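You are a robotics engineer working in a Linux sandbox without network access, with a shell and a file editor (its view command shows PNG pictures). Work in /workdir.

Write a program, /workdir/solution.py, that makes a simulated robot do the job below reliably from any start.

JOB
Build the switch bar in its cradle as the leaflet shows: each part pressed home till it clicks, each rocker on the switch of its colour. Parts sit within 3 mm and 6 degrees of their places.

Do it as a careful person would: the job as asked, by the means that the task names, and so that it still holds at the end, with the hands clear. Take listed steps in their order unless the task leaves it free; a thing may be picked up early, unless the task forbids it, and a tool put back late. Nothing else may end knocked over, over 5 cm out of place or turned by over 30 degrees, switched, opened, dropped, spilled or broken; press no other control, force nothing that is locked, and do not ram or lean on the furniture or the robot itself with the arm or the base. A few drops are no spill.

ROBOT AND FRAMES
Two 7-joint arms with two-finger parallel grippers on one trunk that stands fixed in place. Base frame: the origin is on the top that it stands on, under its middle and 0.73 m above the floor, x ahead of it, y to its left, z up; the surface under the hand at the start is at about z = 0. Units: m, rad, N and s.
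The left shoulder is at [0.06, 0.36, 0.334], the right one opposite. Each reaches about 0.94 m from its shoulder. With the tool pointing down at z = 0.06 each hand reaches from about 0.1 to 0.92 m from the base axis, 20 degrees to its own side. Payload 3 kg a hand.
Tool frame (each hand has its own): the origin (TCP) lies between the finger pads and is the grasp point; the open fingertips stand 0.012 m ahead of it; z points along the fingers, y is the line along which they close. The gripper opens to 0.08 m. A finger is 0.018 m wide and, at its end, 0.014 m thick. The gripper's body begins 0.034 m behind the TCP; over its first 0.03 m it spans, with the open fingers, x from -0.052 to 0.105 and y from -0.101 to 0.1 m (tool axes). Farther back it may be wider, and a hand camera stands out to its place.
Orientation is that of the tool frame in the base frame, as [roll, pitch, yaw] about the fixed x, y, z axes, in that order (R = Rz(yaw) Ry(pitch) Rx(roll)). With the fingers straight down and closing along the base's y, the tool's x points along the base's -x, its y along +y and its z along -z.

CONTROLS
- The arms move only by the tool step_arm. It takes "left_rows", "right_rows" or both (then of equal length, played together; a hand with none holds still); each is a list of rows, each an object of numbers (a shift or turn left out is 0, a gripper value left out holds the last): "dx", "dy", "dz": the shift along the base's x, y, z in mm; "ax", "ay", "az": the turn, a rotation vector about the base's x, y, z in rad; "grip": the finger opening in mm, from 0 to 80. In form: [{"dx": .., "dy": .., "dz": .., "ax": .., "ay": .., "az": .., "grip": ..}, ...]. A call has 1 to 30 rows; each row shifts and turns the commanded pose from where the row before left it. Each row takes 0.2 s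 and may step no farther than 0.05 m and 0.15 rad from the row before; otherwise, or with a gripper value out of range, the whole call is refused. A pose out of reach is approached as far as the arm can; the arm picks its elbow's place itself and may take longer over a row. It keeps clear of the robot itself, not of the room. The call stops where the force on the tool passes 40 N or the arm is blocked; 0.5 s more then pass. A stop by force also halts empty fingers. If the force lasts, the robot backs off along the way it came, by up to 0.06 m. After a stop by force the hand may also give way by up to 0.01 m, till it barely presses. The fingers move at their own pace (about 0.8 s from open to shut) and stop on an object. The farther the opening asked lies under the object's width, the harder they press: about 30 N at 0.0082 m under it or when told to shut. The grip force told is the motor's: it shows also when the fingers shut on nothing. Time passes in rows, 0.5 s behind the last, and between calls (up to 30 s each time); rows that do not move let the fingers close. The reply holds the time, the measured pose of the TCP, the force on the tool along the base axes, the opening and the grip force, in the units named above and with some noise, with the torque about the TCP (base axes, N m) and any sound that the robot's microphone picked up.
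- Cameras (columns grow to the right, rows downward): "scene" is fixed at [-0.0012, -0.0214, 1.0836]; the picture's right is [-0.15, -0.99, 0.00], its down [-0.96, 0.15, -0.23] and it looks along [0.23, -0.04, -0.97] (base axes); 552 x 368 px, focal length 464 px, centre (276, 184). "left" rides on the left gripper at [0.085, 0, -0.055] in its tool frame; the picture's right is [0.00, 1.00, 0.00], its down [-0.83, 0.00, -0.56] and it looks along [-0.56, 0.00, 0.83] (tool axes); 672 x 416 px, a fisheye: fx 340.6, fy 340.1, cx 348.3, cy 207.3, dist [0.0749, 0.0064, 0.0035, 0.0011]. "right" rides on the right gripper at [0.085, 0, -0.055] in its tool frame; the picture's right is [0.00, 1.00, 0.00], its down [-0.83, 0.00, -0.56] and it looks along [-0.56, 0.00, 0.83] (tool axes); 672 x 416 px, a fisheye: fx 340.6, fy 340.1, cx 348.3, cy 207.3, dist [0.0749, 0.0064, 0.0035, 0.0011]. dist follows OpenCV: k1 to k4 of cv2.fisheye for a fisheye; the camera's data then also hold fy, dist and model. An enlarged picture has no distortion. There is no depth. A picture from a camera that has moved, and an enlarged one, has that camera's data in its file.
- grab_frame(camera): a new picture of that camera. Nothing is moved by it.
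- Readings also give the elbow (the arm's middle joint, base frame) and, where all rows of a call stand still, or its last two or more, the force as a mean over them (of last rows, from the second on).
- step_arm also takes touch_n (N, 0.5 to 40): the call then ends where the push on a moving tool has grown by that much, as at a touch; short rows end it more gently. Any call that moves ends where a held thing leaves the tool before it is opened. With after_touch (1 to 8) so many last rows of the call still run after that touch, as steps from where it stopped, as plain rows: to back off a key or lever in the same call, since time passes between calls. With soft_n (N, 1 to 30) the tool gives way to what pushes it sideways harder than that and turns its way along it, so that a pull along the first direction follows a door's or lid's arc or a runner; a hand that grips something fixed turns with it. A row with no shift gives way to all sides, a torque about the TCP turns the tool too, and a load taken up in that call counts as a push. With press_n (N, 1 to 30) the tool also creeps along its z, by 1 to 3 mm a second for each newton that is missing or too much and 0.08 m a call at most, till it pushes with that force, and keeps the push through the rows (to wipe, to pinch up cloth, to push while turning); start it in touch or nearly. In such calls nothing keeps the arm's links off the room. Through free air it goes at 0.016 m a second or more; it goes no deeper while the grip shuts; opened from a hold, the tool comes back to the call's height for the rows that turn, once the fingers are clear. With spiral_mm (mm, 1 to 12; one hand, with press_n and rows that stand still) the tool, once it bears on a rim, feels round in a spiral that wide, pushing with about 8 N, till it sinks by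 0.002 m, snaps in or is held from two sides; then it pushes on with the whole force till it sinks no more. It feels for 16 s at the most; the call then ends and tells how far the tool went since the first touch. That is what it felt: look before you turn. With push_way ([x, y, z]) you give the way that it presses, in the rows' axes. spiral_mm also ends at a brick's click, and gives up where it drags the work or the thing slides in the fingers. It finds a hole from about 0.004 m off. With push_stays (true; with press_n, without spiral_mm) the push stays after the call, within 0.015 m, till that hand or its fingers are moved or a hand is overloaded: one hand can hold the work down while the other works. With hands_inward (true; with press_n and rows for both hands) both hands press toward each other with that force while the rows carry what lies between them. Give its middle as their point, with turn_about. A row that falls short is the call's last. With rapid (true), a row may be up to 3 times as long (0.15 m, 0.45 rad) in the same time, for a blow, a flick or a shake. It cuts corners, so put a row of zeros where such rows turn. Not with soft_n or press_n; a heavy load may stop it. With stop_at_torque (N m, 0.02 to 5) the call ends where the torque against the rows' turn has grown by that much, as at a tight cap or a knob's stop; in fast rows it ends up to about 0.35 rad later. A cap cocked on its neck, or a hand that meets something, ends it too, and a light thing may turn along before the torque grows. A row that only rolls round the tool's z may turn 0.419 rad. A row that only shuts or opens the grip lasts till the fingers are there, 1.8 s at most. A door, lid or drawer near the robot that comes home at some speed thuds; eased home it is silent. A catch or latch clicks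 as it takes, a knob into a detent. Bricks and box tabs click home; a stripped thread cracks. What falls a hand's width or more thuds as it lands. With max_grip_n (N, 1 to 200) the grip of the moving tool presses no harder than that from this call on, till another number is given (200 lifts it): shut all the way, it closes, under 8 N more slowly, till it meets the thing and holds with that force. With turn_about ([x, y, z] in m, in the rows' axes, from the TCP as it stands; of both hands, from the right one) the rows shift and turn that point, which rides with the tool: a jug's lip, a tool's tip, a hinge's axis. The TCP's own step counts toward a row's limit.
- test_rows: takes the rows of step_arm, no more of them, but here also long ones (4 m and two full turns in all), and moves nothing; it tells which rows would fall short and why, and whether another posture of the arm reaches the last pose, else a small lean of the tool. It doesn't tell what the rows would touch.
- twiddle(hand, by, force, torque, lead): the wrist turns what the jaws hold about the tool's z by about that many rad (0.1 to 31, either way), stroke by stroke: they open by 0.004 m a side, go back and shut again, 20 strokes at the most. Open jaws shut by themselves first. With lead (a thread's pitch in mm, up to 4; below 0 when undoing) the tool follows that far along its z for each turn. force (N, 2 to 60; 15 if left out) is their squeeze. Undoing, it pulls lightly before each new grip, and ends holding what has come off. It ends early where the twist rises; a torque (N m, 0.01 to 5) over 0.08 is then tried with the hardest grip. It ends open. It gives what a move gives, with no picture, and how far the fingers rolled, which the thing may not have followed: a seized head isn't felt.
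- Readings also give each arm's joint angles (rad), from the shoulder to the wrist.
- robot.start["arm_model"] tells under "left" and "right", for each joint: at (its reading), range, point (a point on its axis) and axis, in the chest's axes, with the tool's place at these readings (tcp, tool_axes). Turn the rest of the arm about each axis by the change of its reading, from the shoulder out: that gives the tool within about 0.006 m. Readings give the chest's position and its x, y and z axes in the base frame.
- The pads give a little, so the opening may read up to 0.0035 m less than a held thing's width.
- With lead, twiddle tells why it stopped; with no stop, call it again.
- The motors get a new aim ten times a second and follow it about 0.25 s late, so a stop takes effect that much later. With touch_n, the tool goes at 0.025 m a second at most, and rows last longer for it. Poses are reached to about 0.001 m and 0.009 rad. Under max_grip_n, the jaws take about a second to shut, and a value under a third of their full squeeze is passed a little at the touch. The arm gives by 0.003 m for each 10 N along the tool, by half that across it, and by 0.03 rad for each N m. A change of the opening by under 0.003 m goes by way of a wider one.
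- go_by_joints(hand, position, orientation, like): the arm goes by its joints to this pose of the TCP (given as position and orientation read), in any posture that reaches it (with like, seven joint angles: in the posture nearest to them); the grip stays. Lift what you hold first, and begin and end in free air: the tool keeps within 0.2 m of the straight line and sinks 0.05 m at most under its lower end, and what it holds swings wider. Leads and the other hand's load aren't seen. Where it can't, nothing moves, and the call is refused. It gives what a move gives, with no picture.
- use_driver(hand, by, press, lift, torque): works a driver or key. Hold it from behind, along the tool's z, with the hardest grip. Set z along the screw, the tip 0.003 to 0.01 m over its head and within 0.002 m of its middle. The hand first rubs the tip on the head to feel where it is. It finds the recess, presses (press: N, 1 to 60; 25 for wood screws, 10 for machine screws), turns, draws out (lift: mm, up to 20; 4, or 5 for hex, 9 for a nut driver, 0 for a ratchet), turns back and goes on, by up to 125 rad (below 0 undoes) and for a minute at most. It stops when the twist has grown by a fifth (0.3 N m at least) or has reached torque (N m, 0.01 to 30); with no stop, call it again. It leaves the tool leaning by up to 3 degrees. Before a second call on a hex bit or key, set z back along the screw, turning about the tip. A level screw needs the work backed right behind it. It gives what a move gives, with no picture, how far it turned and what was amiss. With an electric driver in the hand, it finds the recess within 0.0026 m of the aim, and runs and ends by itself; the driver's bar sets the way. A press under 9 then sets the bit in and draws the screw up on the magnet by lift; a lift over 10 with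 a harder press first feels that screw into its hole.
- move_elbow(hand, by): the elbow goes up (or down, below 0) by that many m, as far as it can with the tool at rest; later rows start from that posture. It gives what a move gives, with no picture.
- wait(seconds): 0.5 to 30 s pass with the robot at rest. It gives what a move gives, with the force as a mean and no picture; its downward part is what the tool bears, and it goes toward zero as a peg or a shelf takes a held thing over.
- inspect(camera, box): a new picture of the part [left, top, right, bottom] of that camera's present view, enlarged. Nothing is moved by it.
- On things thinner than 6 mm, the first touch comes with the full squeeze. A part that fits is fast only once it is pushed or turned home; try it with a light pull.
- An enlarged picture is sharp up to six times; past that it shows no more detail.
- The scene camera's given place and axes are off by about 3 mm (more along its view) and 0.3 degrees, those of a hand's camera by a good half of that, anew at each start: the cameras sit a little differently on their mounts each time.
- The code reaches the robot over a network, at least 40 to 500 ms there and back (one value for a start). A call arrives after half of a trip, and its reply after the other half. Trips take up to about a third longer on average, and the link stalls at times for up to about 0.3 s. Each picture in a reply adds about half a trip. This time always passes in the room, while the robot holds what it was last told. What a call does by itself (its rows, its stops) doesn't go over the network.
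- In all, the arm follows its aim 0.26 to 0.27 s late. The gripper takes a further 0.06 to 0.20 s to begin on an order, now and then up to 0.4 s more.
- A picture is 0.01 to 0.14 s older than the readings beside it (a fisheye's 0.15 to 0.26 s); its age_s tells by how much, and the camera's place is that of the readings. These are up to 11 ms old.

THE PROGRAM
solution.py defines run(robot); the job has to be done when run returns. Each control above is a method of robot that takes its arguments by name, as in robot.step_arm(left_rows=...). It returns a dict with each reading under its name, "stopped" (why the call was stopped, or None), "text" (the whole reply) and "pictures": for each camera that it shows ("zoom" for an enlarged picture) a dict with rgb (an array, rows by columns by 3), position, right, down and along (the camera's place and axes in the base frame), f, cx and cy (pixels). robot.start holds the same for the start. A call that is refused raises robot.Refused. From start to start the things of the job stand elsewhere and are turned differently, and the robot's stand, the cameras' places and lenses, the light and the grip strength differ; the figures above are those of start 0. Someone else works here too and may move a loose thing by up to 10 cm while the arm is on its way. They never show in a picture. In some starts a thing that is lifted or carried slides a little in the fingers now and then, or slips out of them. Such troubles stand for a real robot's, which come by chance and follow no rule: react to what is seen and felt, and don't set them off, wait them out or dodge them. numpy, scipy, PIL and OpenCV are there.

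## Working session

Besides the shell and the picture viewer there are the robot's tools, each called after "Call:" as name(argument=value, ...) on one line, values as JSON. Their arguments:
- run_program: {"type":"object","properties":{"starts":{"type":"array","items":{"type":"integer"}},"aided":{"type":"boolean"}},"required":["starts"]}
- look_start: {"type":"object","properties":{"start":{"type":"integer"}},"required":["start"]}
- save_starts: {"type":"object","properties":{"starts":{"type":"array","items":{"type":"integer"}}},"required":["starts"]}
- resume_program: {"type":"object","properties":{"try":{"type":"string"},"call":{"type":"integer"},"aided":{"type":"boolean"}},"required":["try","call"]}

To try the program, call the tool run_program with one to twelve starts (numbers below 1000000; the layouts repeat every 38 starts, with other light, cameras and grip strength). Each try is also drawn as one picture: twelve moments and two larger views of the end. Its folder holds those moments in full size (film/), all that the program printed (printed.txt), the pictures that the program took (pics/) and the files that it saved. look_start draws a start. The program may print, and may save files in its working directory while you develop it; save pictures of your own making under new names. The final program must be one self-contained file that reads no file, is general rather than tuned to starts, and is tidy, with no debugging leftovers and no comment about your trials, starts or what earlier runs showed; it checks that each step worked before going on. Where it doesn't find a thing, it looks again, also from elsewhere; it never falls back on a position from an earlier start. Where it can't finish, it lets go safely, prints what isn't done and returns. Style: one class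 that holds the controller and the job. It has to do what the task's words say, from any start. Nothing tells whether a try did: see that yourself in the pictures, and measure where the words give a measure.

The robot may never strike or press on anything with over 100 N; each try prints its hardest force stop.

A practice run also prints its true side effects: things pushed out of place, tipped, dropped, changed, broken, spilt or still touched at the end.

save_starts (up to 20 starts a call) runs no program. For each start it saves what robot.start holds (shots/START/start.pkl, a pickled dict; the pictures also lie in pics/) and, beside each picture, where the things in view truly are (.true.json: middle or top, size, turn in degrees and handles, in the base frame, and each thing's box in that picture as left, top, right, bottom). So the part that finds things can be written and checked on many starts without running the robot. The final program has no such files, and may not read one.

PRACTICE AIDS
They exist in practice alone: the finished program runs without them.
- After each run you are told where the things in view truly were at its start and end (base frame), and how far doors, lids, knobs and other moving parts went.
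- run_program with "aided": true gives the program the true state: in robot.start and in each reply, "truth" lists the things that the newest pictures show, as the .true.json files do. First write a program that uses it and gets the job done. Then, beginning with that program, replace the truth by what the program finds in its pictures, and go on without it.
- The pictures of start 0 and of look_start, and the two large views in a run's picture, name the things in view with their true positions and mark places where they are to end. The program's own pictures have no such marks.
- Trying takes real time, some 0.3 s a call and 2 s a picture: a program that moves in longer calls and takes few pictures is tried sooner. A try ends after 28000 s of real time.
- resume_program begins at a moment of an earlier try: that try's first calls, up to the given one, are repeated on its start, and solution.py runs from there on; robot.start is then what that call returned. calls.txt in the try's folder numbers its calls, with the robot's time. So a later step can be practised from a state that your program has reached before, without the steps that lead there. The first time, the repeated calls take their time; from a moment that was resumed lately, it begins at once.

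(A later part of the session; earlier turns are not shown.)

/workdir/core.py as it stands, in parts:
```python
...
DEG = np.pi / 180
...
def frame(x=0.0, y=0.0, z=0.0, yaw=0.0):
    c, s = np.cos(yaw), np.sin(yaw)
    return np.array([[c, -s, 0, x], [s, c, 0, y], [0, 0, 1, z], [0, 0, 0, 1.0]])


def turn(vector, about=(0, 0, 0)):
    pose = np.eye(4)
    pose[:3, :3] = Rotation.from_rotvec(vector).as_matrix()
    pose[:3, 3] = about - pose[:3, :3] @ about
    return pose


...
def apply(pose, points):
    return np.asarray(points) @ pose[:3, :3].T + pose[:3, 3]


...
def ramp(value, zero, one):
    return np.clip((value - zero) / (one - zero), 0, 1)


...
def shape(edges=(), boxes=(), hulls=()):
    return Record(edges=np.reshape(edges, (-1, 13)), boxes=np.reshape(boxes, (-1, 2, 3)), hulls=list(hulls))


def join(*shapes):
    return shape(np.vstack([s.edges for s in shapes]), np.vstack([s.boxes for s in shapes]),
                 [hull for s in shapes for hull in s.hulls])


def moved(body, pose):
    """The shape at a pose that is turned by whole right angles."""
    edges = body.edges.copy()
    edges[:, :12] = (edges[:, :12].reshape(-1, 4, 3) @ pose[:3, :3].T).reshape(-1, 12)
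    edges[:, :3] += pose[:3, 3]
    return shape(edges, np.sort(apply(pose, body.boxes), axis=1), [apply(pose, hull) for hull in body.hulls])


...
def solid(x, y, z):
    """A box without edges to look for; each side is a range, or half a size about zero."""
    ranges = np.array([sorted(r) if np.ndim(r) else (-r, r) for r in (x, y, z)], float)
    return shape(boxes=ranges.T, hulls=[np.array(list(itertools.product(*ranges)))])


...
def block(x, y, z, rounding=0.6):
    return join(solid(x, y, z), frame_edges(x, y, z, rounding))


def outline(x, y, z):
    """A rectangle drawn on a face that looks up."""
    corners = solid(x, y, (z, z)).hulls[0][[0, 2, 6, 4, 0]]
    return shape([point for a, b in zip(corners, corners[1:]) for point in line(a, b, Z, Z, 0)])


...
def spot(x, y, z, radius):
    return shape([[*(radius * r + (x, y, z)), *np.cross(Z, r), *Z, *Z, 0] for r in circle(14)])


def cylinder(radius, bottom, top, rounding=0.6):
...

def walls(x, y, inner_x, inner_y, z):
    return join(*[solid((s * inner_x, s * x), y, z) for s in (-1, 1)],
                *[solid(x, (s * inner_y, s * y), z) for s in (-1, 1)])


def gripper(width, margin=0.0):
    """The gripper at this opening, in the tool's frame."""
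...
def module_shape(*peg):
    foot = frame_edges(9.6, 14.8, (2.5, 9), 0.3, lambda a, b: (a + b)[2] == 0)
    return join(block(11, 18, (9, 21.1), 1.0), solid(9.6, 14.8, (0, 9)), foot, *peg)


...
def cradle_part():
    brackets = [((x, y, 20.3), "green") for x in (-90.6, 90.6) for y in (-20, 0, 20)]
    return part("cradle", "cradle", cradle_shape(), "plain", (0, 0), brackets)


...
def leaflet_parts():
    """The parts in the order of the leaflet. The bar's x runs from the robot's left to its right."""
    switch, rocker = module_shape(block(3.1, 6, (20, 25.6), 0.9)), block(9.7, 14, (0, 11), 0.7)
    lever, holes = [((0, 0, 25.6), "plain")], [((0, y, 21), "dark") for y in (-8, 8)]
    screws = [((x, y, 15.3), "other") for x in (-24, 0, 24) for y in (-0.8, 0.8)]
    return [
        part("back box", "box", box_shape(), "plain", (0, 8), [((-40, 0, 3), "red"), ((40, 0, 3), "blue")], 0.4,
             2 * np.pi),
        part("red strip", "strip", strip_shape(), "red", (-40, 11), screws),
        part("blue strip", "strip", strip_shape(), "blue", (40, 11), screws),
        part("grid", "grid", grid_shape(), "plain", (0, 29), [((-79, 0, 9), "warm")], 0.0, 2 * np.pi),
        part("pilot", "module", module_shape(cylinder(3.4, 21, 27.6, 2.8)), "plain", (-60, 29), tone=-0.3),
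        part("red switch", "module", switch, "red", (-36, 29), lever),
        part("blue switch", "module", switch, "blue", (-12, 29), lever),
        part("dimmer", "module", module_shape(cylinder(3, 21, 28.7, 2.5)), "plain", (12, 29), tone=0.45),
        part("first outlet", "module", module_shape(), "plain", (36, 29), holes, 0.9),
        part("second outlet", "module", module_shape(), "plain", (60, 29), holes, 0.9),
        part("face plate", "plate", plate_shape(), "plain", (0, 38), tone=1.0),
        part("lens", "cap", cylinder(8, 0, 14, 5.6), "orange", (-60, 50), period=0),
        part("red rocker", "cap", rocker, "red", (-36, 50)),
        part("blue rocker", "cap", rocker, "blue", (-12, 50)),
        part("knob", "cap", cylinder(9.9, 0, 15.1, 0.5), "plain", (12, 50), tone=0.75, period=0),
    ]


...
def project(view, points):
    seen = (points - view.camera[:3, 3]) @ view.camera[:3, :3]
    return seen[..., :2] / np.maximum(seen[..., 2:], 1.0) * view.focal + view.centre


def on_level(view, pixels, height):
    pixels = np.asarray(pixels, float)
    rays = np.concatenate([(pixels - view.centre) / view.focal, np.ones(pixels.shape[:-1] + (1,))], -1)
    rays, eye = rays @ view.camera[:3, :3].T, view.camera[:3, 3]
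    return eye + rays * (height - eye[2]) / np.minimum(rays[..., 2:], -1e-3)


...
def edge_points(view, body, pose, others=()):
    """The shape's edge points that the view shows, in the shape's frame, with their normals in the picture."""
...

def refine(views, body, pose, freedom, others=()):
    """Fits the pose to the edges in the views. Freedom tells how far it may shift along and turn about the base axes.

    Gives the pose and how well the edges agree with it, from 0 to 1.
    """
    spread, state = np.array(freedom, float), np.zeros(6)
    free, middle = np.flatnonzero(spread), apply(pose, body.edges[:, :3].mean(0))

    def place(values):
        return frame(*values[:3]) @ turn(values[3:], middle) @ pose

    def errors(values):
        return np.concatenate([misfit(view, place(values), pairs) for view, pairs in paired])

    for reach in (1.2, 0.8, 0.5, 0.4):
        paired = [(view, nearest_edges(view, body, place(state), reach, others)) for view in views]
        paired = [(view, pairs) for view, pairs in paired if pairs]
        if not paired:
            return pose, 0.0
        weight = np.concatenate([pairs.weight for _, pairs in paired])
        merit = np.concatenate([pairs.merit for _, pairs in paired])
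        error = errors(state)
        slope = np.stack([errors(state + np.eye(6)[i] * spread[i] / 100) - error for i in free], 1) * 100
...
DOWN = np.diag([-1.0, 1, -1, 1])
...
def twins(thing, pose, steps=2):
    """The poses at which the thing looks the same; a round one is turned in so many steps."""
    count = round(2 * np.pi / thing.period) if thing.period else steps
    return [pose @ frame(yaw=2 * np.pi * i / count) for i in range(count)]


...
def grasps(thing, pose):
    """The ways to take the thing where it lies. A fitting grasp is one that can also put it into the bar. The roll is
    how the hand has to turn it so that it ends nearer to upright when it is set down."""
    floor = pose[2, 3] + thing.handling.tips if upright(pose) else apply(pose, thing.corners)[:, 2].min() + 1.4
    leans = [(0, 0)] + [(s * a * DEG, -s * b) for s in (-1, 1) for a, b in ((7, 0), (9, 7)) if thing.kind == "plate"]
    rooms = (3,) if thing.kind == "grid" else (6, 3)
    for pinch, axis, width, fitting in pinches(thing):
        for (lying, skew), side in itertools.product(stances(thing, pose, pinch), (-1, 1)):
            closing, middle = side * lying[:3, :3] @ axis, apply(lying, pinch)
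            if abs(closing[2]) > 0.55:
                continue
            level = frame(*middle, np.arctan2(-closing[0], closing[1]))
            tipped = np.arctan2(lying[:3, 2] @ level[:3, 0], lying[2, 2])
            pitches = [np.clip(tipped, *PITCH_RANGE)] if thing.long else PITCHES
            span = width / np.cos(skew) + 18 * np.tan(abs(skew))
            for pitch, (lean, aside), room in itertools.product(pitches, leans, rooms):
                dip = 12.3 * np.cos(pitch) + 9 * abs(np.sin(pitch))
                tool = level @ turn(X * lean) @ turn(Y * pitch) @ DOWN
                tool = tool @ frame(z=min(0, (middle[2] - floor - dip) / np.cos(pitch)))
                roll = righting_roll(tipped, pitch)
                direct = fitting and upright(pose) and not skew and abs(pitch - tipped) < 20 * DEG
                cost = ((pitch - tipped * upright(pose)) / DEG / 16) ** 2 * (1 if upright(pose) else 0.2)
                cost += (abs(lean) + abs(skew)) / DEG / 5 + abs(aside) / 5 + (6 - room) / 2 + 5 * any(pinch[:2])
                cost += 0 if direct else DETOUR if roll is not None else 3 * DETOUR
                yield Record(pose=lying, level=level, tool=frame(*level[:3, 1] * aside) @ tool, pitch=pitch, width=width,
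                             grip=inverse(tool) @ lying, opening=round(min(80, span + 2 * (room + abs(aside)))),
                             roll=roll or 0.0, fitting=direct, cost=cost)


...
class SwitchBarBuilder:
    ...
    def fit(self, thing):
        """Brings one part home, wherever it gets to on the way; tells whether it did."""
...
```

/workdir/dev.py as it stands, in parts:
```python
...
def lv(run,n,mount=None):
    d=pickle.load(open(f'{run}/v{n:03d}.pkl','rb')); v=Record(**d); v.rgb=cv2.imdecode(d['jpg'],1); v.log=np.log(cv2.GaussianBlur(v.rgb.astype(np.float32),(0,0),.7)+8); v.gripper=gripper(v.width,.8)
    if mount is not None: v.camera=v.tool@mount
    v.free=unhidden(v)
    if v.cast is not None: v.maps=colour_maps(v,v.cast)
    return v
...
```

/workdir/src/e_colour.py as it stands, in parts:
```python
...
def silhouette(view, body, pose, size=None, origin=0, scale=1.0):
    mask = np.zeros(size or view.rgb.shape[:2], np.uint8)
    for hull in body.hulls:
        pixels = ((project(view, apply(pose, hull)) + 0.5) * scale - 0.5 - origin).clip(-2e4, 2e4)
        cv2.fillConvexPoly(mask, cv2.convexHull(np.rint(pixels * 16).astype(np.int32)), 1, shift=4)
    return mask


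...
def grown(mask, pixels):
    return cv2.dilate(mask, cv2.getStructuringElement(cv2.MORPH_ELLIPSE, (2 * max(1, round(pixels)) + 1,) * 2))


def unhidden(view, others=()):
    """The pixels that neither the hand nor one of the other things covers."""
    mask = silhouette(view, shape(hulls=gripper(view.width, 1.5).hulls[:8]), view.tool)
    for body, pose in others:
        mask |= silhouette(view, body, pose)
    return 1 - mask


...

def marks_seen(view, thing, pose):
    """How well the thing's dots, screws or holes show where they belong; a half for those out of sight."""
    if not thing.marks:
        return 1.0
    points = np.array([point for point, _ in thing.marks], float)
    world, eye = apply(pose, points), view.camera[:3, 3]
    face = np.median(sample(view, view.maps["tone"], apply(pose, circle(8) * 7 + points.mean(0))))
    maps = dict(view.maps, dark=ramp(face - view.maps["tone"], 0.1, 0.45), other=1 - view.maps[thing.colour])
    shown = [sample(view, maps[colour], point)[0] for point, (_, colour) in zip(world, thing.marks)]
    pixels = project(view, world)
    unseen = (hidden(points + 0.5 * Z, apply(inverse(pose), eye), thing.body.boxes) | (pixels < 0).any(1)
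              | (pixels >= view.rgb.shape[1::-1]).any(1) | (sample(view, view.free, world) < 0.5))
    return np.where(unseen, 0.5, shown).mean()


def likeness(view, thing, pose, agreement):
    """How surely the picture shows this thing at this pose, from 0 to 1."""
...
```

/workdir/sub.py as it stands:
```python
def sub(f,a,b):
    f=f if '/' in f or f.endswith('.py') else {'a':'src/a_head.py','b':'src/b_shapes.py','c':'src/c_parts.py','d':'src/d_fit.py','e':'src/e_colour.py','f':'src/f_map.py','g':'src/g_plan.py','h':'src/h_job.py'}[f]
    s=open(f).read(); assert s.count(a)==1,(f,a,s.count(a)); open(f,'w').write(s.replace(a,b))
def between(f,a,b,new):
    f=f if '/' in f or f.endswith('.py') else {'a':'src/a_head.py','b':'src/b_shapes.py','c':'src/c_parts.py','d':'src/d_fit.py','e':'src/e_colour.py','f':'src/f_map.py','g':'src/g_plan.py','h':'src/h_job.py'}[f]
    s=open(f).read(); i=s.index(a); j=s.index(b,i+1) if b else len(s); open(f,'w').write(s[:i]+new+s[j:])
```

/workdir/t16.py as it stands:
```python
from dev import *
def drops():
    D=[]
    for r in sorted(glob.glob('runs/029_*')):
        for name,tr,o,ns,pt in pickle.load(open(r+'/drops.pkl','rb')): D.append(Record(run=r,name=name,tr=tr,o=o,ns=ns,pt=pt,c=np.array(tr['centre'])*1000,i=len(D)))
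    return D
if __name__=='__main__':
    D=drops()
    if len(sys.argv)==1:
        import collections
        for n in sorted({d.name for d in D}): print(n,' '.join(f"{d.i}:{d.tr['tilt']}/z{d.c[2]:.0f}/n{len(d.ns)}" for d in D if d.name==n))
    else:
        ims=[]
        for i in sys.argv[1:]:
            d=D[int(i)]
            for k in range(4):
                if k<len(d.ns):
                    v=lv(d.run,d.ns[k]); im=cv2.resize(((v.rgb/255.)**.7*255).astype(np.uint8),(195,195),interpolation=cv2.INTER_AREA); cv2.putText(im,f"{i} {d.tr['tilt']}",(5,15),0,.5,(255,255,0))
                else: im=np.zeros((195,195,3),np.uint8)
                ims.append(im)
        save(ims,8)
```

View /workdir/v/a.png

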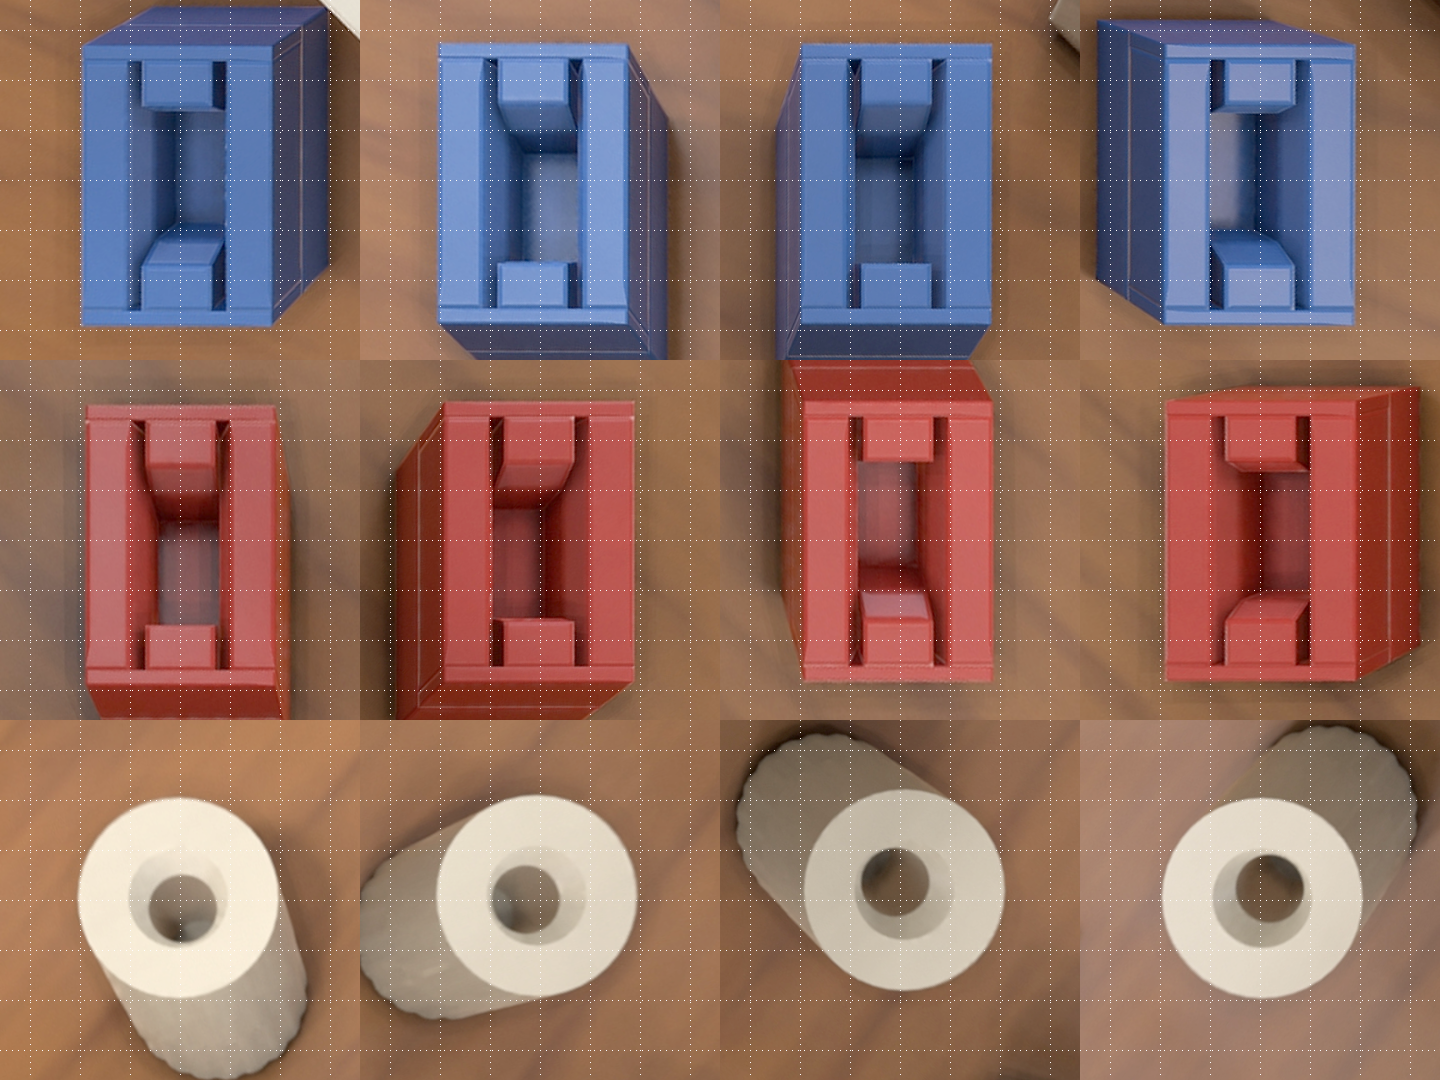

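```bash
cd /workdir; export OMP_NUM_THREADS=1 OPENBLAS_NUM_THREADS=1; cat > ed5.py <<'E'
from sub import *
sub('b','def walls(','''def underside(*drawings):
    return moved(join(*drawings), turn(np.pi * X))


def walls(''')
sub('c','''    switch, rocker = module_shape(block(3.1, 6, (20, 25.6), 0.9)), block(9.7, 14, (0, 11), 0.7)
''','''    switch = module_shape(block(3.1, 6, (20, 25.6), 0.9))
    rocker = join(block(9.7, 14, (0, 11), 0.7), underside(outline(5, 12.5, 0), outline(3.7, 7.8, 0)))
    lens = join(cylinder(8, 0, 14, 5.6), underside(spot(0, 0, 0, 5.5), spot(0, 0, -1.5, 3.8)))
    knob = join(cylinder(9.9, 0, 15.1, 0.5), underside(spot(0, 0, 0, 5), spot(0, 0, -0.3, 3.4)))
''')
sub('c','spot(0, 0, -1.5, 3.8)','spot(0, 0, -0.3, 3.8)')
sub('c','cylinder(8, 0, 14, 5.6), "orange"','lens, "orange"')
sub('c','cylinder(9.9, 0, 15.1, 0.5), "plain"','knob, "plain"')
sub('d','def refine(views, body, pose, freedom, others=()):','def refine(views, body, pose, freedom, others=(), reaches=(1.2, 0.8, 0.5, 0.4)):')
sub('d','for reach in (1.2, 0.8, 0.5, 0.4):','for reach in reaches:')
between('e','def unhidden(','def marks_seen','''def unhidden(view):
    """The pixels that the fingers don't cover."""
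    return 1 - silhouette(view, shape(hulls=gripper(view.width, 1.5).hulls[:8]), view.tool)


def without(view, thing, others):
    """The view with the other things left out, but for where they show the thing's colour and aren't of it."""
    free, margin = view.free.copy(), 2.5 * view.focal / view.camera[2, 3]
    alike = [other for other in others if other.colour == thing.colour]
    for group, where in ((alike, True), (others, view.maps[thing.colour] < 0.5)):
        cover = functools.reduce(np.maximum, (silhouette(view, other.body, other.pose) for other in group), 0 * free)
        free[(grown(cover, margin) > 0) & where] = 0
    return Record(**{**vars(view), "free": free})


def overlays(view, thing, turned, aim, grain, half):
    """Lays the thing's silhouette in each of the turned poses over the picture, out to half grains from the aim.

    Gives maps of how well it covers a patch of its colour, and the picture's pixel and step at their middle.
    """
    scale = np.linalg.norm(aim - view.camera[:3, 3]) / view.focal / grain
    own = np.where(view.free, view.maps[thing.colour], 0.4).astype(np.float32)
    own = cv2.resize(own, None, fx=scale, fy=scale, interpolation=cv2.INTER_AREA)
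    pad, middle = int(0.58 * np.linalg.norm(thing.size) / grain + 5), project(view, aim)
    cell = (middle + 0.5) * scale - 0.5
    patch = cv2.warpAffine(own, np.float32(np.c_[np.eye(2), half + pad - cell]), (2 * (half + pad) + 1,) * 2,
                           borderValue=0.4)

    def overlay(pose):
        mask = silhouette(view, thing.body, centred(thing, pose, aim), (2 * pad + 1,) * 2, cell - pad, scale)
        ring = grown(mask, 2.5) - mask
        return cv2.matchTemplate(patch, np.float32(mask / max(mask.sum(), 1) - ring / max(ring.sum(), 1)), cv2.TM_CCORR)

    return map(overlay, turned), middle, 1 / scale


def centred(thing, pose, point):
    return frame(*(point - apply(pose, thing.middle))) @ pose


def outline_matches(view, thing, lies, near=None, radius=None):
    """Poses at which the thing's silhouette covers a patch of its colour, near a place or anywhere in the view."""
    reach, height = np.linalg.norm(thing.size) / 2, apply(lies[0], thing.middle)[2]
    if near is None:
        aim, grain = on_level(view, np.array(view.rgb.shape[1::-1]) / 2, height), max(2.0, reach / 28)
        radius = max(view.rgb.shape) / 2 * np.linalg.norm(aim - view.camera[:3, 3]) / view.focal
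    else:
        aim, grain = np.r_[near[:2], height], max(0.9, reach / 45)
    step, half = 2 * np.pi / (36 if reach > 30 else 16) / (1 if near is None else 2), int(radius / grain) + 1
    turned = [frame(yaw=yaw) @ lie for lie in lies
              for yaw in np.arange(0, np.clip(thing.period - 0.01, 0.01, 3.13) if abs(lie[2, 2]) > 0.99 else 6.27, step)]
    scores, middle, pixel_step = overlays(view, thing, turned, aim, grain, half)
    scores, found = np.array(list(scores)), []
    best = scores.max(0)
    for row, column in np.argwhere((best == ndimage.maximum_filter(best, 15)) & (best > 0.2)):
        point = on_level(view, middle + np.array([column - half, row - half]) * pixel_step, height)
        found.append((best[row, column], centred(thing, turned[scores[:, row, column].argmax()], point)))
    return sorted(found, key=lambda match: -match[0])


''')
open('src/e_colour.py','a').write('''

def attitudes(thing):
    """Turns that come near to every way that the thing may lie after a fall."""
    if thing.long:
        tilts = [turn(Y * pitch * DEG) @ turn(X * roll * DEG)
                 for pitch in (0, -8, 8) for roll in (0, -15, 15, -30, 30)]
        return [frame(yaw=yaw * DEG) @ tilt for tilt in tilts for yaw in range(0, 180, 5)]
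    tilts = [turn(X * tilt * np.pi / 8) @ frame(yaw=spin * DEG) for tilt in range(9)
             for spin in range(0, 180 if thing.period and tilt % 8 else 1, 30)]
    return [frame(yaw=yaw * DEG) @ tilt for tilt in tilts for yaw in range(0, 360, 12 if thing.kind == "strip" else 18)]


def rough_poses(views, thing, near):
    """For each attitude the place round a point at which the thing's silhouette suits all the views; best first."""
    turned, grain = attitudes(thing), 2.2 if thing.long else 1.2
    steps = np.arange(-11, 12) * 1.7 * grain
    points = np.array(list(itertools.product(near[0] + steps, near[1] + steps, np.arange(4, 66, 2.0))))
    scores, half = np.zeros((len(turned), len(points)), np.float32), 40
    for view in views:
        maps, middle, pixel_step = overlays(view, thing, turned, np.r_[near[:2], 18], grain, half)
        columns, rows = (np.rint((project(view, points) - middle) / pixel_step).astype(int) + half).clip(0, 2 * half).T
        for score, overlay in zip(scores, maps):
            score += overlay[rows, columns] / len(views)
    found = []
    for score, pose in zip(scores, turned):
        gap = points[:, 2] + apply(centred(thing, pose, 0 * Z), thing.corners)[:, 2].min()
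        score -= np.where(gap < -1.5, 1, gap / 500)
        found.append((score.max(), centred(thing, pose, points[score.argmax()])))
    return sorted(found, key=lambda match: -match[0])


def apart(thing, pose, other):
    """How far two poses lie from each other, at the corners of the thing's outline."""
    corners = solid(*thing.size / 2).hulls[0] + thing.middle
    return min(np.linalg.norm(apply(twin, corners) - apply(other, corners), axis=1).max()
               for twin in twins(thing, pose, 24))


def locate(views, thing, near, others):
    """The thing's pose near a point, however it lies, and how surely the views show it."""
    def fitted(pose, reaches):
        pose, agreement = refine(views, thing.body, pose, [3, 3, 3, 0.2, 0.2, 0.2], others, reaches)
        shown = sum(edge_points(view, thing.body, pose, others).weight.sum() for view in views)
        score = np.mean([likeness(view, thing, pose, agreement) for view in views])
        sunk = ramp(apply(pose, thing.corners)[:, 2].min(), -1, -5)
        return Record(pose=pose, score=score, merit=score * shown ** 0.35 * (1 - sunk))

    starts = []
    for _, pose in rough_poses(views, thing, near)[:200]:
        if len(starts) < 14 and all(apart(thing, pose, other) > 9 for other in starts):
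            starts.append(pose)
    fits = [fitted(pose, (4, 3, 2, 1.2, 0.7, 0.4)) for pose in starts]
    for _ in range(2):
        best = max(fits, key=lambda fit: fit.merit)
        flips = [np.pi * Z] if thing.long else [0 * X, np.pi * X, X * np.pi / 2, -X * np.pi / 2, Y * np.pi / 2, -Y * np.pi / 2]
        fits += [fitted(best.pose @ turn(flip, thing.middle), (2.5, 1.5, 0.8, 0.4)) for flip in flips]
    best = max(fits, key=lambda fit: fit.merit)
    return best.score, best.pose
''')
sub('g','''                tool = level @ turn(X * lean) @ turn(Y * pitch) @ DOWN
                tool = tool @ frame(z=min(0, (middle[2] - floor - dip) / np.cos(pitch)))
''','''                tool = level @ frame(z=max(0, floor + dip - middle[2])) @ turn(X * lean) @ turn(Y * pitch) @ DOWN
''')
E
python ed5.py; cat > t18.py <<'E'
from t16 import *
import time
cv2.setNumThreads(1)
D=drops()
def setup(d):
    V=[lv(d.run,n) for n in d.ns]; P=leaflet_parts(); t=[p for p in P if p.name==d.name][0]
    for p,(n,pose,*_) in zip(P,V[0].parts): p.pose=pose
    c=cradle_part(); c.pose=V[0].cradle; O=[c]+[p for p in P if p.pose is not None and p is not t]
    return [without(v,t,O) for v in V],t,[(o.body,o.pose) for o in O if np.linalg.norm(o.pose[:2,3]-d.c[:2])<150]
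if __name__=='__main__':
  for d in (D[int(sys.argv[1][1:])::2] if sys.argv[1][0]=='h' else [D[int(i)] for i in sys.argv[1:]]):
    if len(d.ns)<2: continue
    V,t,O=setup(d); t0=time.time(); s,p=locate(V,t,d.pt,O); tilt=np.arccos(p[2,2].clip(-1,1))/DEG; e=np.linalg.norm(apply(p,t.middle)-d.c); pickle.dump(p,open(f'v/loc{d.i}.pkl','wb'))
    print(d.i,d.name,len(V),'true',d.tr['tilt'],'z%.0f'%d.c[2],'got %.0f'%tilt,'e %.1f'%e,'s %.2f'%s,'%.0fs'%(time.time()-t0),'BAD' if e>3.5 or abs(tilt-d.tr['tilt'])>6 else '',flush=True)
E
(timeout 560 python t18.py h0 > v/o1 2>&1 &  timeout 560 python t18.py h1 > v/o2 2>&1; wait); sort -n v/o1 v/o2 | paste - - | column -t -s$'\t'
```

```text
bash: column: command not found
```

```bash
cd /workdir; ls; wc -l src/*; sort -n v/o1 v/o2 | head -60
```

```text
__pycache__
ba.py
col.py
core.py
dbg.py
dev.py
dots.py
e0.py
e1.py
e2.py
e3.py
ed1.py
ed2.py
ed3.py
ed4.py
ed5.py
ex.py
ik.py
lay.py
lib.py
meas.py
mk.py
pics
plotlay.py
runs
sheet.py
shots
solution.py
src
start0
sub.py
survey_sol.py
t1.py
t10.py
t11.py
t12.py
t13.py
t14.py
t15.py
t16.py
t17.py
t18.py
t2.py
t3.py
t4.py
t5.py
t6.py
t7.py
t8.py
t9.py
v
   56 src/a_head.py
   89 src/b_shapes.py
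  102 src/c_parts.py
  188 src/d_fit.py
  237 src/e_colour.py
   47 src/f_map.py
  221 src/g_plan.py
  494 src/h_job.py
 1434 total
0 knob 4 true 0 z16 got 21 e 26.6 s 0.00 9s BAD
1 blue strip 4 true 90 z5 got 86 e 1.0 s 0.73 12s 
2 red strip 4 true 90 z5 got 86 e 0.8 s 0.63 12s 
3 lens 4 true 0 z15 got 105 e 1.8 s 0.12 10s BAD
4 second outlet 4 true 90 z11 got 90 e 0.4 s 0.62 13s 
5 blue switch 4 true 90 z19 got 89 e 0.6 s 0.16 12s 
6 pilot 4 true 90 z11 got 49 e 8.8 s 0.21 12s BAD
7 red switch 4 true 151 z12 got 152 e 0.6 s 0.56 10s 
8 red rocker 4 true 163 z10 got 164 e 0.7 s 0.81 11s 
9 blue rocker 4 true 90 z10 got 90 e 0.6 s 0.89 9s 
10 first outlet 4 true 90 z24 got 91 e 2.2 s 0.18 10s 
11 grid 4 true 24 z21 got 24 e 0.7 s 0.48 13s 
12 back box 4 true 10 z27 got 28 e 5.7 s 0.20 10s BAD
13 face plate 4 true 18 z32 got 12 e 7.7 s 0.30 8s BAD
14 first outlet 4 true 90 z11 got 90 e 0.4 s 0.59 9s 
17 red switch 4 true 130 z19 got 130 e 0.6 s 0.61 11s 
18 blue rocker 4 true 180 z6 got 179 e 0.6 s 0.84 10s 
19 knob 4 true 90 z10 got 90 e 0.3 s 0.61 10s 
20 dimmer 4 true 141 z12 got 140 e 0.6 s 0.84 12s 
21 blue strip 4 true 67 z9 got 64 e 0.3 s 0.11 16s 
22 red rocker 4 true 20 z11 got 85 e 1.4 s 0.07 13s BAD
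23 grid 4 true 3 z30 got 1 e 3.2 s 0.43 16s 
24 face plate 4 true 24 z25 got 24 e 0.3 s 0.72 14s 
25 lens 4 true 140 z8 got 140 e 0.3 s 0.76 11s 
26 knob 4 true 180 z16 got 69 e 30.8 s 0.00 9s BAD
27 red switch 4 true 90 z14 got 170 e 1.3 s 0.05 12s BAD
28 red rocker 4 true 180 z6 got 180 e 0.6 s 0.86 11s 
29 dimmer 4 true 90 z11 got 91 e 0.3 s 0.84 13s 
30 blue rocker 3 true 180 z6 got 179 e 0.9 s 0.81 9s 
31 pilot 4 true 0 z14 got 22 e 5.1 s 0.25 17s BAD
32 blue strip 4 true 0 z16 got 4 e 0.7 s 0.31 16s 
33 blue switch 4 true 75 z17 got 71 e 2.0 s 0.09 17s 
34 red strip 2 true 7 z30 got 7 e 0.5 s 0.68 10s 
35 face plate 4 true 18 z39 got 17 e 8.8 s 0.43 12s BAD
36 grid 4 true 31 z22 got 31 e 0.6 s 0.76 17s 
37 blue rocker 4 true 180 z9 got 179 e 0.7 s 0.05 16s 
38 blue strip 4 true 90 z5 got 83 e 0.4 s 0.67 19s BAD
39 lens 4 true 96 z8 got 95 e 0.8 s 0.85 14s 
48 lens 4 true 0 z7 got 143 e 0.5 s 0.61 16s BAD
49 first outlet 4 true 0 z19 got 134 e 10.6 s 0.16 19s BAD
50 knob 4 true 0 z8 got 0 e 1.1 s 0.79 16s 
51 red strip 4 true 90 z5 got 86 e 0.9 s 0.62 19s 
52 second outlet 4 true 180 z11 got 178 e 0.8 s 0.54 16s 
53 blue switch 4 true 90 z11 got 90 e 0.3 s 0.68 19s 
54 red rocker 4 true 180 z6 got 180 e 0.6 s 0.88 15s 
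55 blue rocker 4 true 163 z10 got 164 e 0.4 s 0.82 14s 
56 pilot 3 true 0 z14 got 0 e 0.7 s 0.64 13s 
57 blue strip 4 true 0 z8 got 1 e 1.0 s 0.73 20s 
58 red switch 4 true 0 z13 got 1 e 0.9 s 0.83 18s 
59 grid 4 true 5 z29 got 6 e 0.5 s 0.66 19s 
60 face plate 4 true 29 z23 got 29 e 0.4 s 0.73 16s 
61 blue rocker 4 true 162 z11 got 162 e 0.5 s 0.08 16s 
62 red rocker 4 true 180 z6 got 179 e 0.9 s 0.80 14s 
63 red switch 4 true 0 z13 got 1 e 1.0 s 0.80 18s 
64 dimmer 4 true 61 z26 got 44 e 33.7 s 0.00 17s BAD
65 knob 4 true 180 z8 got 178 e 0.6 s 0.37 14s 
66 red strip 4 true 90 z5 got 86 e 0.7 s 0.70 18s 
67 first outlet 2 true 90 z15 got 89 e 0.5 s 0.51 8s 
70 back box 3 true 7 z18 got 6 e 0.5 s 0.61 13s 
71 grid 3 true 37 z18 got 38 e 0.8 s 0.81 14s 
```

```bash
cd /workdir; cat src/a_head.py src/b_shapes.py src/c_parts.py
```

```text
"""Builds the switch bar in its cradle. Lengths are in mm and angles in rad; poses are 4 x 4 matrices."""
import functools
import itertools
from types import SimpleNamespace as Record

import cv2
import numpy as np
from scipy import ndimage
from scipy.optimize import least_squares
from scipy.spatial.transform import Rotation

X, Y, Z = np.eye(3)
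DEG = np.pi / 180


# ---------------------------------------------------------------- poses

def frame(x=0.0, y=0.0, z=0.0, yaw=0.0):
    c, s = np.cos(yaw), np.sin(yaw)
    return np.array([[c, -s, 0, x], [s, c, 0, y], [0, 0, 1, z], [0, 0, 0, 1.0]])


def turn(vector, about=(0, 0, 0)):
    pose = np.eye(4)
    pose[:3, :3] = Rotation.from_rotvec(vector).as_matrix()
    pose[:3, 3] = about - pose[:3, :3] @ about
    return pose


def inverse(pose):
    return np.linalg.inv(pose)


def apply(pose, points):
    return np.asarray(points) @ pose[:3, :3].T + pose[:3, 3]


def rotation_between(a, b):
    return Rotation.from_matrix(b[:3, :3] @ a[:3, :3].T).as_rotvec()


def heading(pose):
    return np.arctan2(pose[1, 0], pose[0, 0])


def wrap(angle, period=2 * np.pi):
    return (angle + period / 2) % period - period / 2


def unit(vectors):
    return vectors / np.maximum(np.linalg.norm(vectors, axis=-1, keepdims=True), 1e-9)


def ramp(value, zero, one):
    return np.clip((value - zero) / (one - zero), 0, 1)


# ---------------------------------------------------------------- shapes
# A shape has convex hulls, boxes that hide what lies behind them, and points along its edges. An edge point is a
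# row of: the centre of its rounding, its direction, the normals of its two faces, and the rounding's radius.

def shape(edges=(), boxes=(), hulls=()):
    return Record(edges=np.reshape(edges, (-1, 13)), boxes=np.reshape(boxes, (-1, 2, 3)), hulls=list(hulls))


def join(*shapes):
    return shape(np.vstack([s.edges for s in shapes]), np.vstack([s.boxes for s in shapes]),
                 [hull for s in shapes for hull in s.hulls])


def moved(body, pose):
    """The shape at a pose that is turned by whole right angles."""
    edges = body.edges.copy()
    edges[:, :12] = (edges[:, :12].reshape(-1, 4, 3) @ pose[:3, :3].T).reshape(-1, 12)
    edges[:, :3] += pose[:3, 3]
    return shape(edges, np.sort(apply(pose, body.boxes), axis=1), [apply(pose, hull) for hull in body.hulls])


def line(start, end, normal, other, rounding):
    start, end = np.asarray(start, float), np.asarray(end, float)
    length = np.linalg.norm(end - start)
    count = int(1.7 * np.sqrt(length))
    steps = np.linspace(1.2, length - 1.2, count) / length if length > 3.3 else []
    core = start - rounding * (normal + other)
    return [[*(core + t * (end - start)), *unit(end - start), *normal, *other, rounding] for t in steps]


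def solid(x, y, z):
    """A box without edges to look for; each side is a range, or half a size about zero."""
    ranges = np.array([sorted(r) if np.ndim(r) else (-r, r) for r in (x, y, z)], float)
    return shape(boxes=ranges.T, hulls=[np.array(list(itertools.product(*ranges)))])


def frame_edges(x, y, z, rounding=0.6, keep=lambda normal, other: True):
    box, edges = solid(x, y, z).boxes[0], []
    for along, i, j in itertools.product(range(3), (0, 1), (0, 1)):
        a, b = (along + 1) % 3, (along + 2) % 3
        ends = box.copy()
        ends[:, a], ends[:, b] = box[i, a], box[j, b]
        normal, other = np.eye(3)[a] * (2 * i - 1), np.eye(3)[b] * (2 * j - 1)
        if keep(normal, other):
            edges += line(*ends, normal, other, rounding)
    return shape(edges)


def block(x, y, z, rounding=0.6):
    return join(solid(x, y, z), frame_edges(x, y, z, rounding))


def outline(x, y, z):
    """A rectangle drawn on a face that looks up."""
    corners = solid(x, y, (z, z)).hulls[0][[0, 2, 6, 4, 0]]
    return shape([point for a, b in zip(corners, corners[1:]) for point in line(a, b, Z, Z, 0)])


def circle(count):
    angles = np.arange(count) * 2 * np.pi / count
    return np.c_[np.cos(angles), np.sin(angles), 0 * angles]


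def spot(x, y, z, radius):
    return shape([[*(radius * r + (x, y, z)), *np.cross(Z, r), *Z, *Z, 0] for r in circle(14)])


def cylinder(radius, bottom, top, rounding=0.6):
    edges, rim = [], circle(int(4 * np.sqrt(radius)) * 2)
    for height, up, r in ((top, Z, rounding), (bottom, -Z, 0.4)):
        edges += [[*((radius - r) * n + height * Z - r * up), *np.cross(Z, n), *n, *up, r] for n in rim]
    for a, b in itertools.product((X, -X), (Y, -Y)):
        corner = radius * (a + b)
        edges += line(corner + bottom * Z, corner + (top - rounding) * Z, a, b, radius)
    rings = ((radius, bottom), (radius, top - rounding), (radius - 0.3 * rounding, top - 0.3 * rounding),
             (radius - rounding, top))
    core = solid(0.68 * radius, 0.68 * radius, (bottom, top - 0.4 * rounding))
    return shape(edges, core.boxes, [np.vstack([r * rim + z * Z for r, z in rings])])


def underside(*drawings):
    return moved(join(*drawings), turn(np.pi * X))


def walls(x, y, inner_x, inner_y, z):
    return join(*[solid((s * inner_x, s * x), y, z) for s in (-1, 1)],
                *[solid(x, (s * inner_y, s * y), z) for s in (-1, 1)])


def gripper(width, margin=0.0):
    """The gripper at this opening, in the tool's frame."""
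    half, m = width / 2, margin
    fingers = [solid(x + m, (s * (half + inner - m), s * (half + outer + m)), (top, bottom + m))
               for s in (-1, 1) for x, inner, outer, top, bottom in
               ((9, 0, 14.5, -5.5, 12.3), (10, 7, 20, -12, -5.5), (10.5, 11, 25, -20, -12), (10.5, 12, 28, -34, -20))]
    return join(*fingers, solid(26, 101, (-110, -34)), solid((-52, 0), 45, (-110, -42)))


def cradle_shape():
    pieces = [block(107.7, 41.7, (0, 8.1), 0.5), solid(132, 12, (0, 7))]
    for s in (-1, 1):
        end = (s * 87.6, s * 93.6), 34.6, (8.1, 20.3)
        pieces += [solid(*end), frame_edges(*end, 0.4, lambda a, b: (a + b)[2] <= 0 or (a + b)[0] * s >= 0)]
        for t in (-1, 1):
            side = (s * 54.9, s * 87.6), (t * 28.6, t * 34.6), (8.1, 20.3)
            pieces += [solid(*side), frame_edges(*side, 0.4, lambda a, b: (a + b)[0] * s <= 0 and (
                (a + b)[2] <= 0 or (a + b)[1] * t >= 0))]
    return join(*pieces)


def box_shape():
    return join(frame_edges(87, 28, (0, 26.3), 0.4), walls(87, 28, 84, 25, (0, 26)), solid(87, 28, (0, 3)),
                outline(84.6, 25.9, 26.3), outline(83.8, 25, 3.2), spot(-40, 0, 3.2, 4), spot(40, 0, 3.2, 4))


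def grid_shape():
    return join(frame_edges(87, 25.1, (5.1, 9), 0.4), walls(87, 25, 70, 15, (5, 9)), spot(-79, 0, 9, 4),
                *[solid((x - 2, x + 2), 15, (5, 9)) for x in range(-48, 49, 24)],
                *[outline((x - 10.2, x + 10.2), 15.4, 9) for x in range(-60, 61, 24)],
                *[solid(83, (s * 21, s * 24.5), (0, 5)) for s in (-1, 1)])


def plate_shape():
    return join(frame_edges(88.9, 29.1, (0, 9), 0.5), walls(89, 29, 71.6, 18.6, (0, 9)), outline(71.6, 18.6, 9))


def module_shape(*peg):
    foot = frame_edges(9.6, 14.8, (2.5, 9), 0.3, lambda a, b: (a + b)[2] == 0)
    return join(block(11, 18, (9, 21.1), 1.0), solid(9.6, 14.8, (0, 9)), foot, *peg)


def strip_shape():
    return join(block(32, 4.5, (0, 15), 0.6), *[spot(x, 0, 15.3, 2.25) for x in range(-24, 25, 12)])


# How each kind of part is handled. grip: the height of the middle of the faces that the fingers take. tips: how far
# the fingertips stay above its underside. play: how far the fingers open to let it go. force: what brings it home.
HANDLING = {"box": Record(grip=17, tips=7.7, play=10, force=12), "strip": Record(grip=10, tips=4.7, play=7, force=10),
            "grid": Record(grip=7, tips=1.7, play=6, force=10), "module": Record(grip=16, tips=11, play=10, force=16),
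            "plate": Record(grip=4.5, tips=0.6, play=10, force=10), "cap": Record(grip=6, tips=1.4, play=10, force=7)}
REST_HEIGHT = 10


def part(name, kind, body, colour, seat, marks=(), tone=None, period=np.pi):
    """seat: its place along the bar and its height in the cradle. marks: points and their colours. tone: how much
    brighter than the table a colourless part is, as a logarithm. period: the turn that leaves it the same."""
    corners = np.vstack(body.hulls)
    low, high = corners.min(0), corners.max(0)
    return Record(name=name, kind=kind, body=body, colour=colour, seat=frame(seat[0], 0, seat[1]), marks=marks,
                  tone=tone, period=period, corners=corners, size=high - low, middle=(low + high) / 2,
                  long=high[0] - low[0] > 100, handling=HANDLING.get(kind), pose=None, home=False, moves=0)


def cradle_part():
    brackets = [((x, y, 20.3), "green") for x in (-90.6, 90.6) for y in (-20, 0, 20)]
    return part("cradle", "cradle", cradle_shape(), "plain", (0, 0), brackets)


def rest_part():
    bars = [solid((x - 4, x + 4), 32, (0, REST_HEIGHT)) for x in (-175, -45, 45, 175)]
    return part("rest", "rest", join(solid(179, 6, (0, 5)), *bars), "wood", (0, 0))


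def leaflet_parts():
    """The parts in the order of the leaflet. The bar's x runs from the robot's left to its right."""
    switch = module_shape(block(3.1, 6, (20, 25.6), 0.9))
    rocker = join(block(9.7, 14, (0, 11), 0.7), underside(outline(5, 12.5, 0), outline(3.7, 7.8, 0)))
    lens = join(cylinder(8, 0, 14, 5.6), underside(spot(0, 0, 0, 5.5), spot(0, 0, -0.3, 3.8)))
    knob = join(cylinder(9.9, 0, 15.1, 0.5), underside(spot(0, 0, 0, 5), spot(0, 0, -0.3, 3.4)))
    lever, holes = [((0, 0, 25.6), "plain")], [((0, y, 21), "dark") for y in (-8, 8)]
    screws = [((x, y, 15.3), "other") for x in (-24, 0, 24) for y in (-0.8, 0.8)]
    return [
        part("back box", "box", box_shape(), "plain", (0, 8), [((-40, 0, 3), "red"), ((40, 0, 3), "blue")], 0.4,
             2 * np.pi),
        part("red strip", "strip", strip_shape(), "red", (-40, 11), screws),
        part("blue strip", "strip", strip_shape(), "blue", (40, 11), screws),
        part("grid", "grid", grid_shape(), "plain", (0, 29), [((-79, 0, 9), "warm")], 0.0, 2 * np.pi),
        part("pilot", "module", module_shape(cylinder(3.4, 21, 27.6, 2.8)), "plain", (-60, 29), tone=-0.3),
        part("red switch", "module", switch, "red", (-36, 29), lever),
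        part("blue switch", "module", switch, "blue", (-12, 29), lever),
        part("dimmer", "module", module_shape(cylinder(3, 21, 28.7, 2.5)), "plain", (12, 29), tone=0.45),
        part("first outlet", "module", module_shape(), "plain", (36, 29), holes, 0.9),
        part("second outlet", "module", module_shape(), "plain", (60, 29), holes, 0.9),
        part("face plate", "plate", plate_shape(), "plain", (0, 38), tone=1.0),
        part("lens", "cap", lens, "orange", (-60, 50), period=0),
        part("red rocker", "cap", rocker, "red", (-36, 50)),
        part("blue rocker", "cap", rocker, "blue", (-12, 50)),
        part("knob", "cap", knob, "plain", (12, 50), tone=0.75, period=0),
    ]
```

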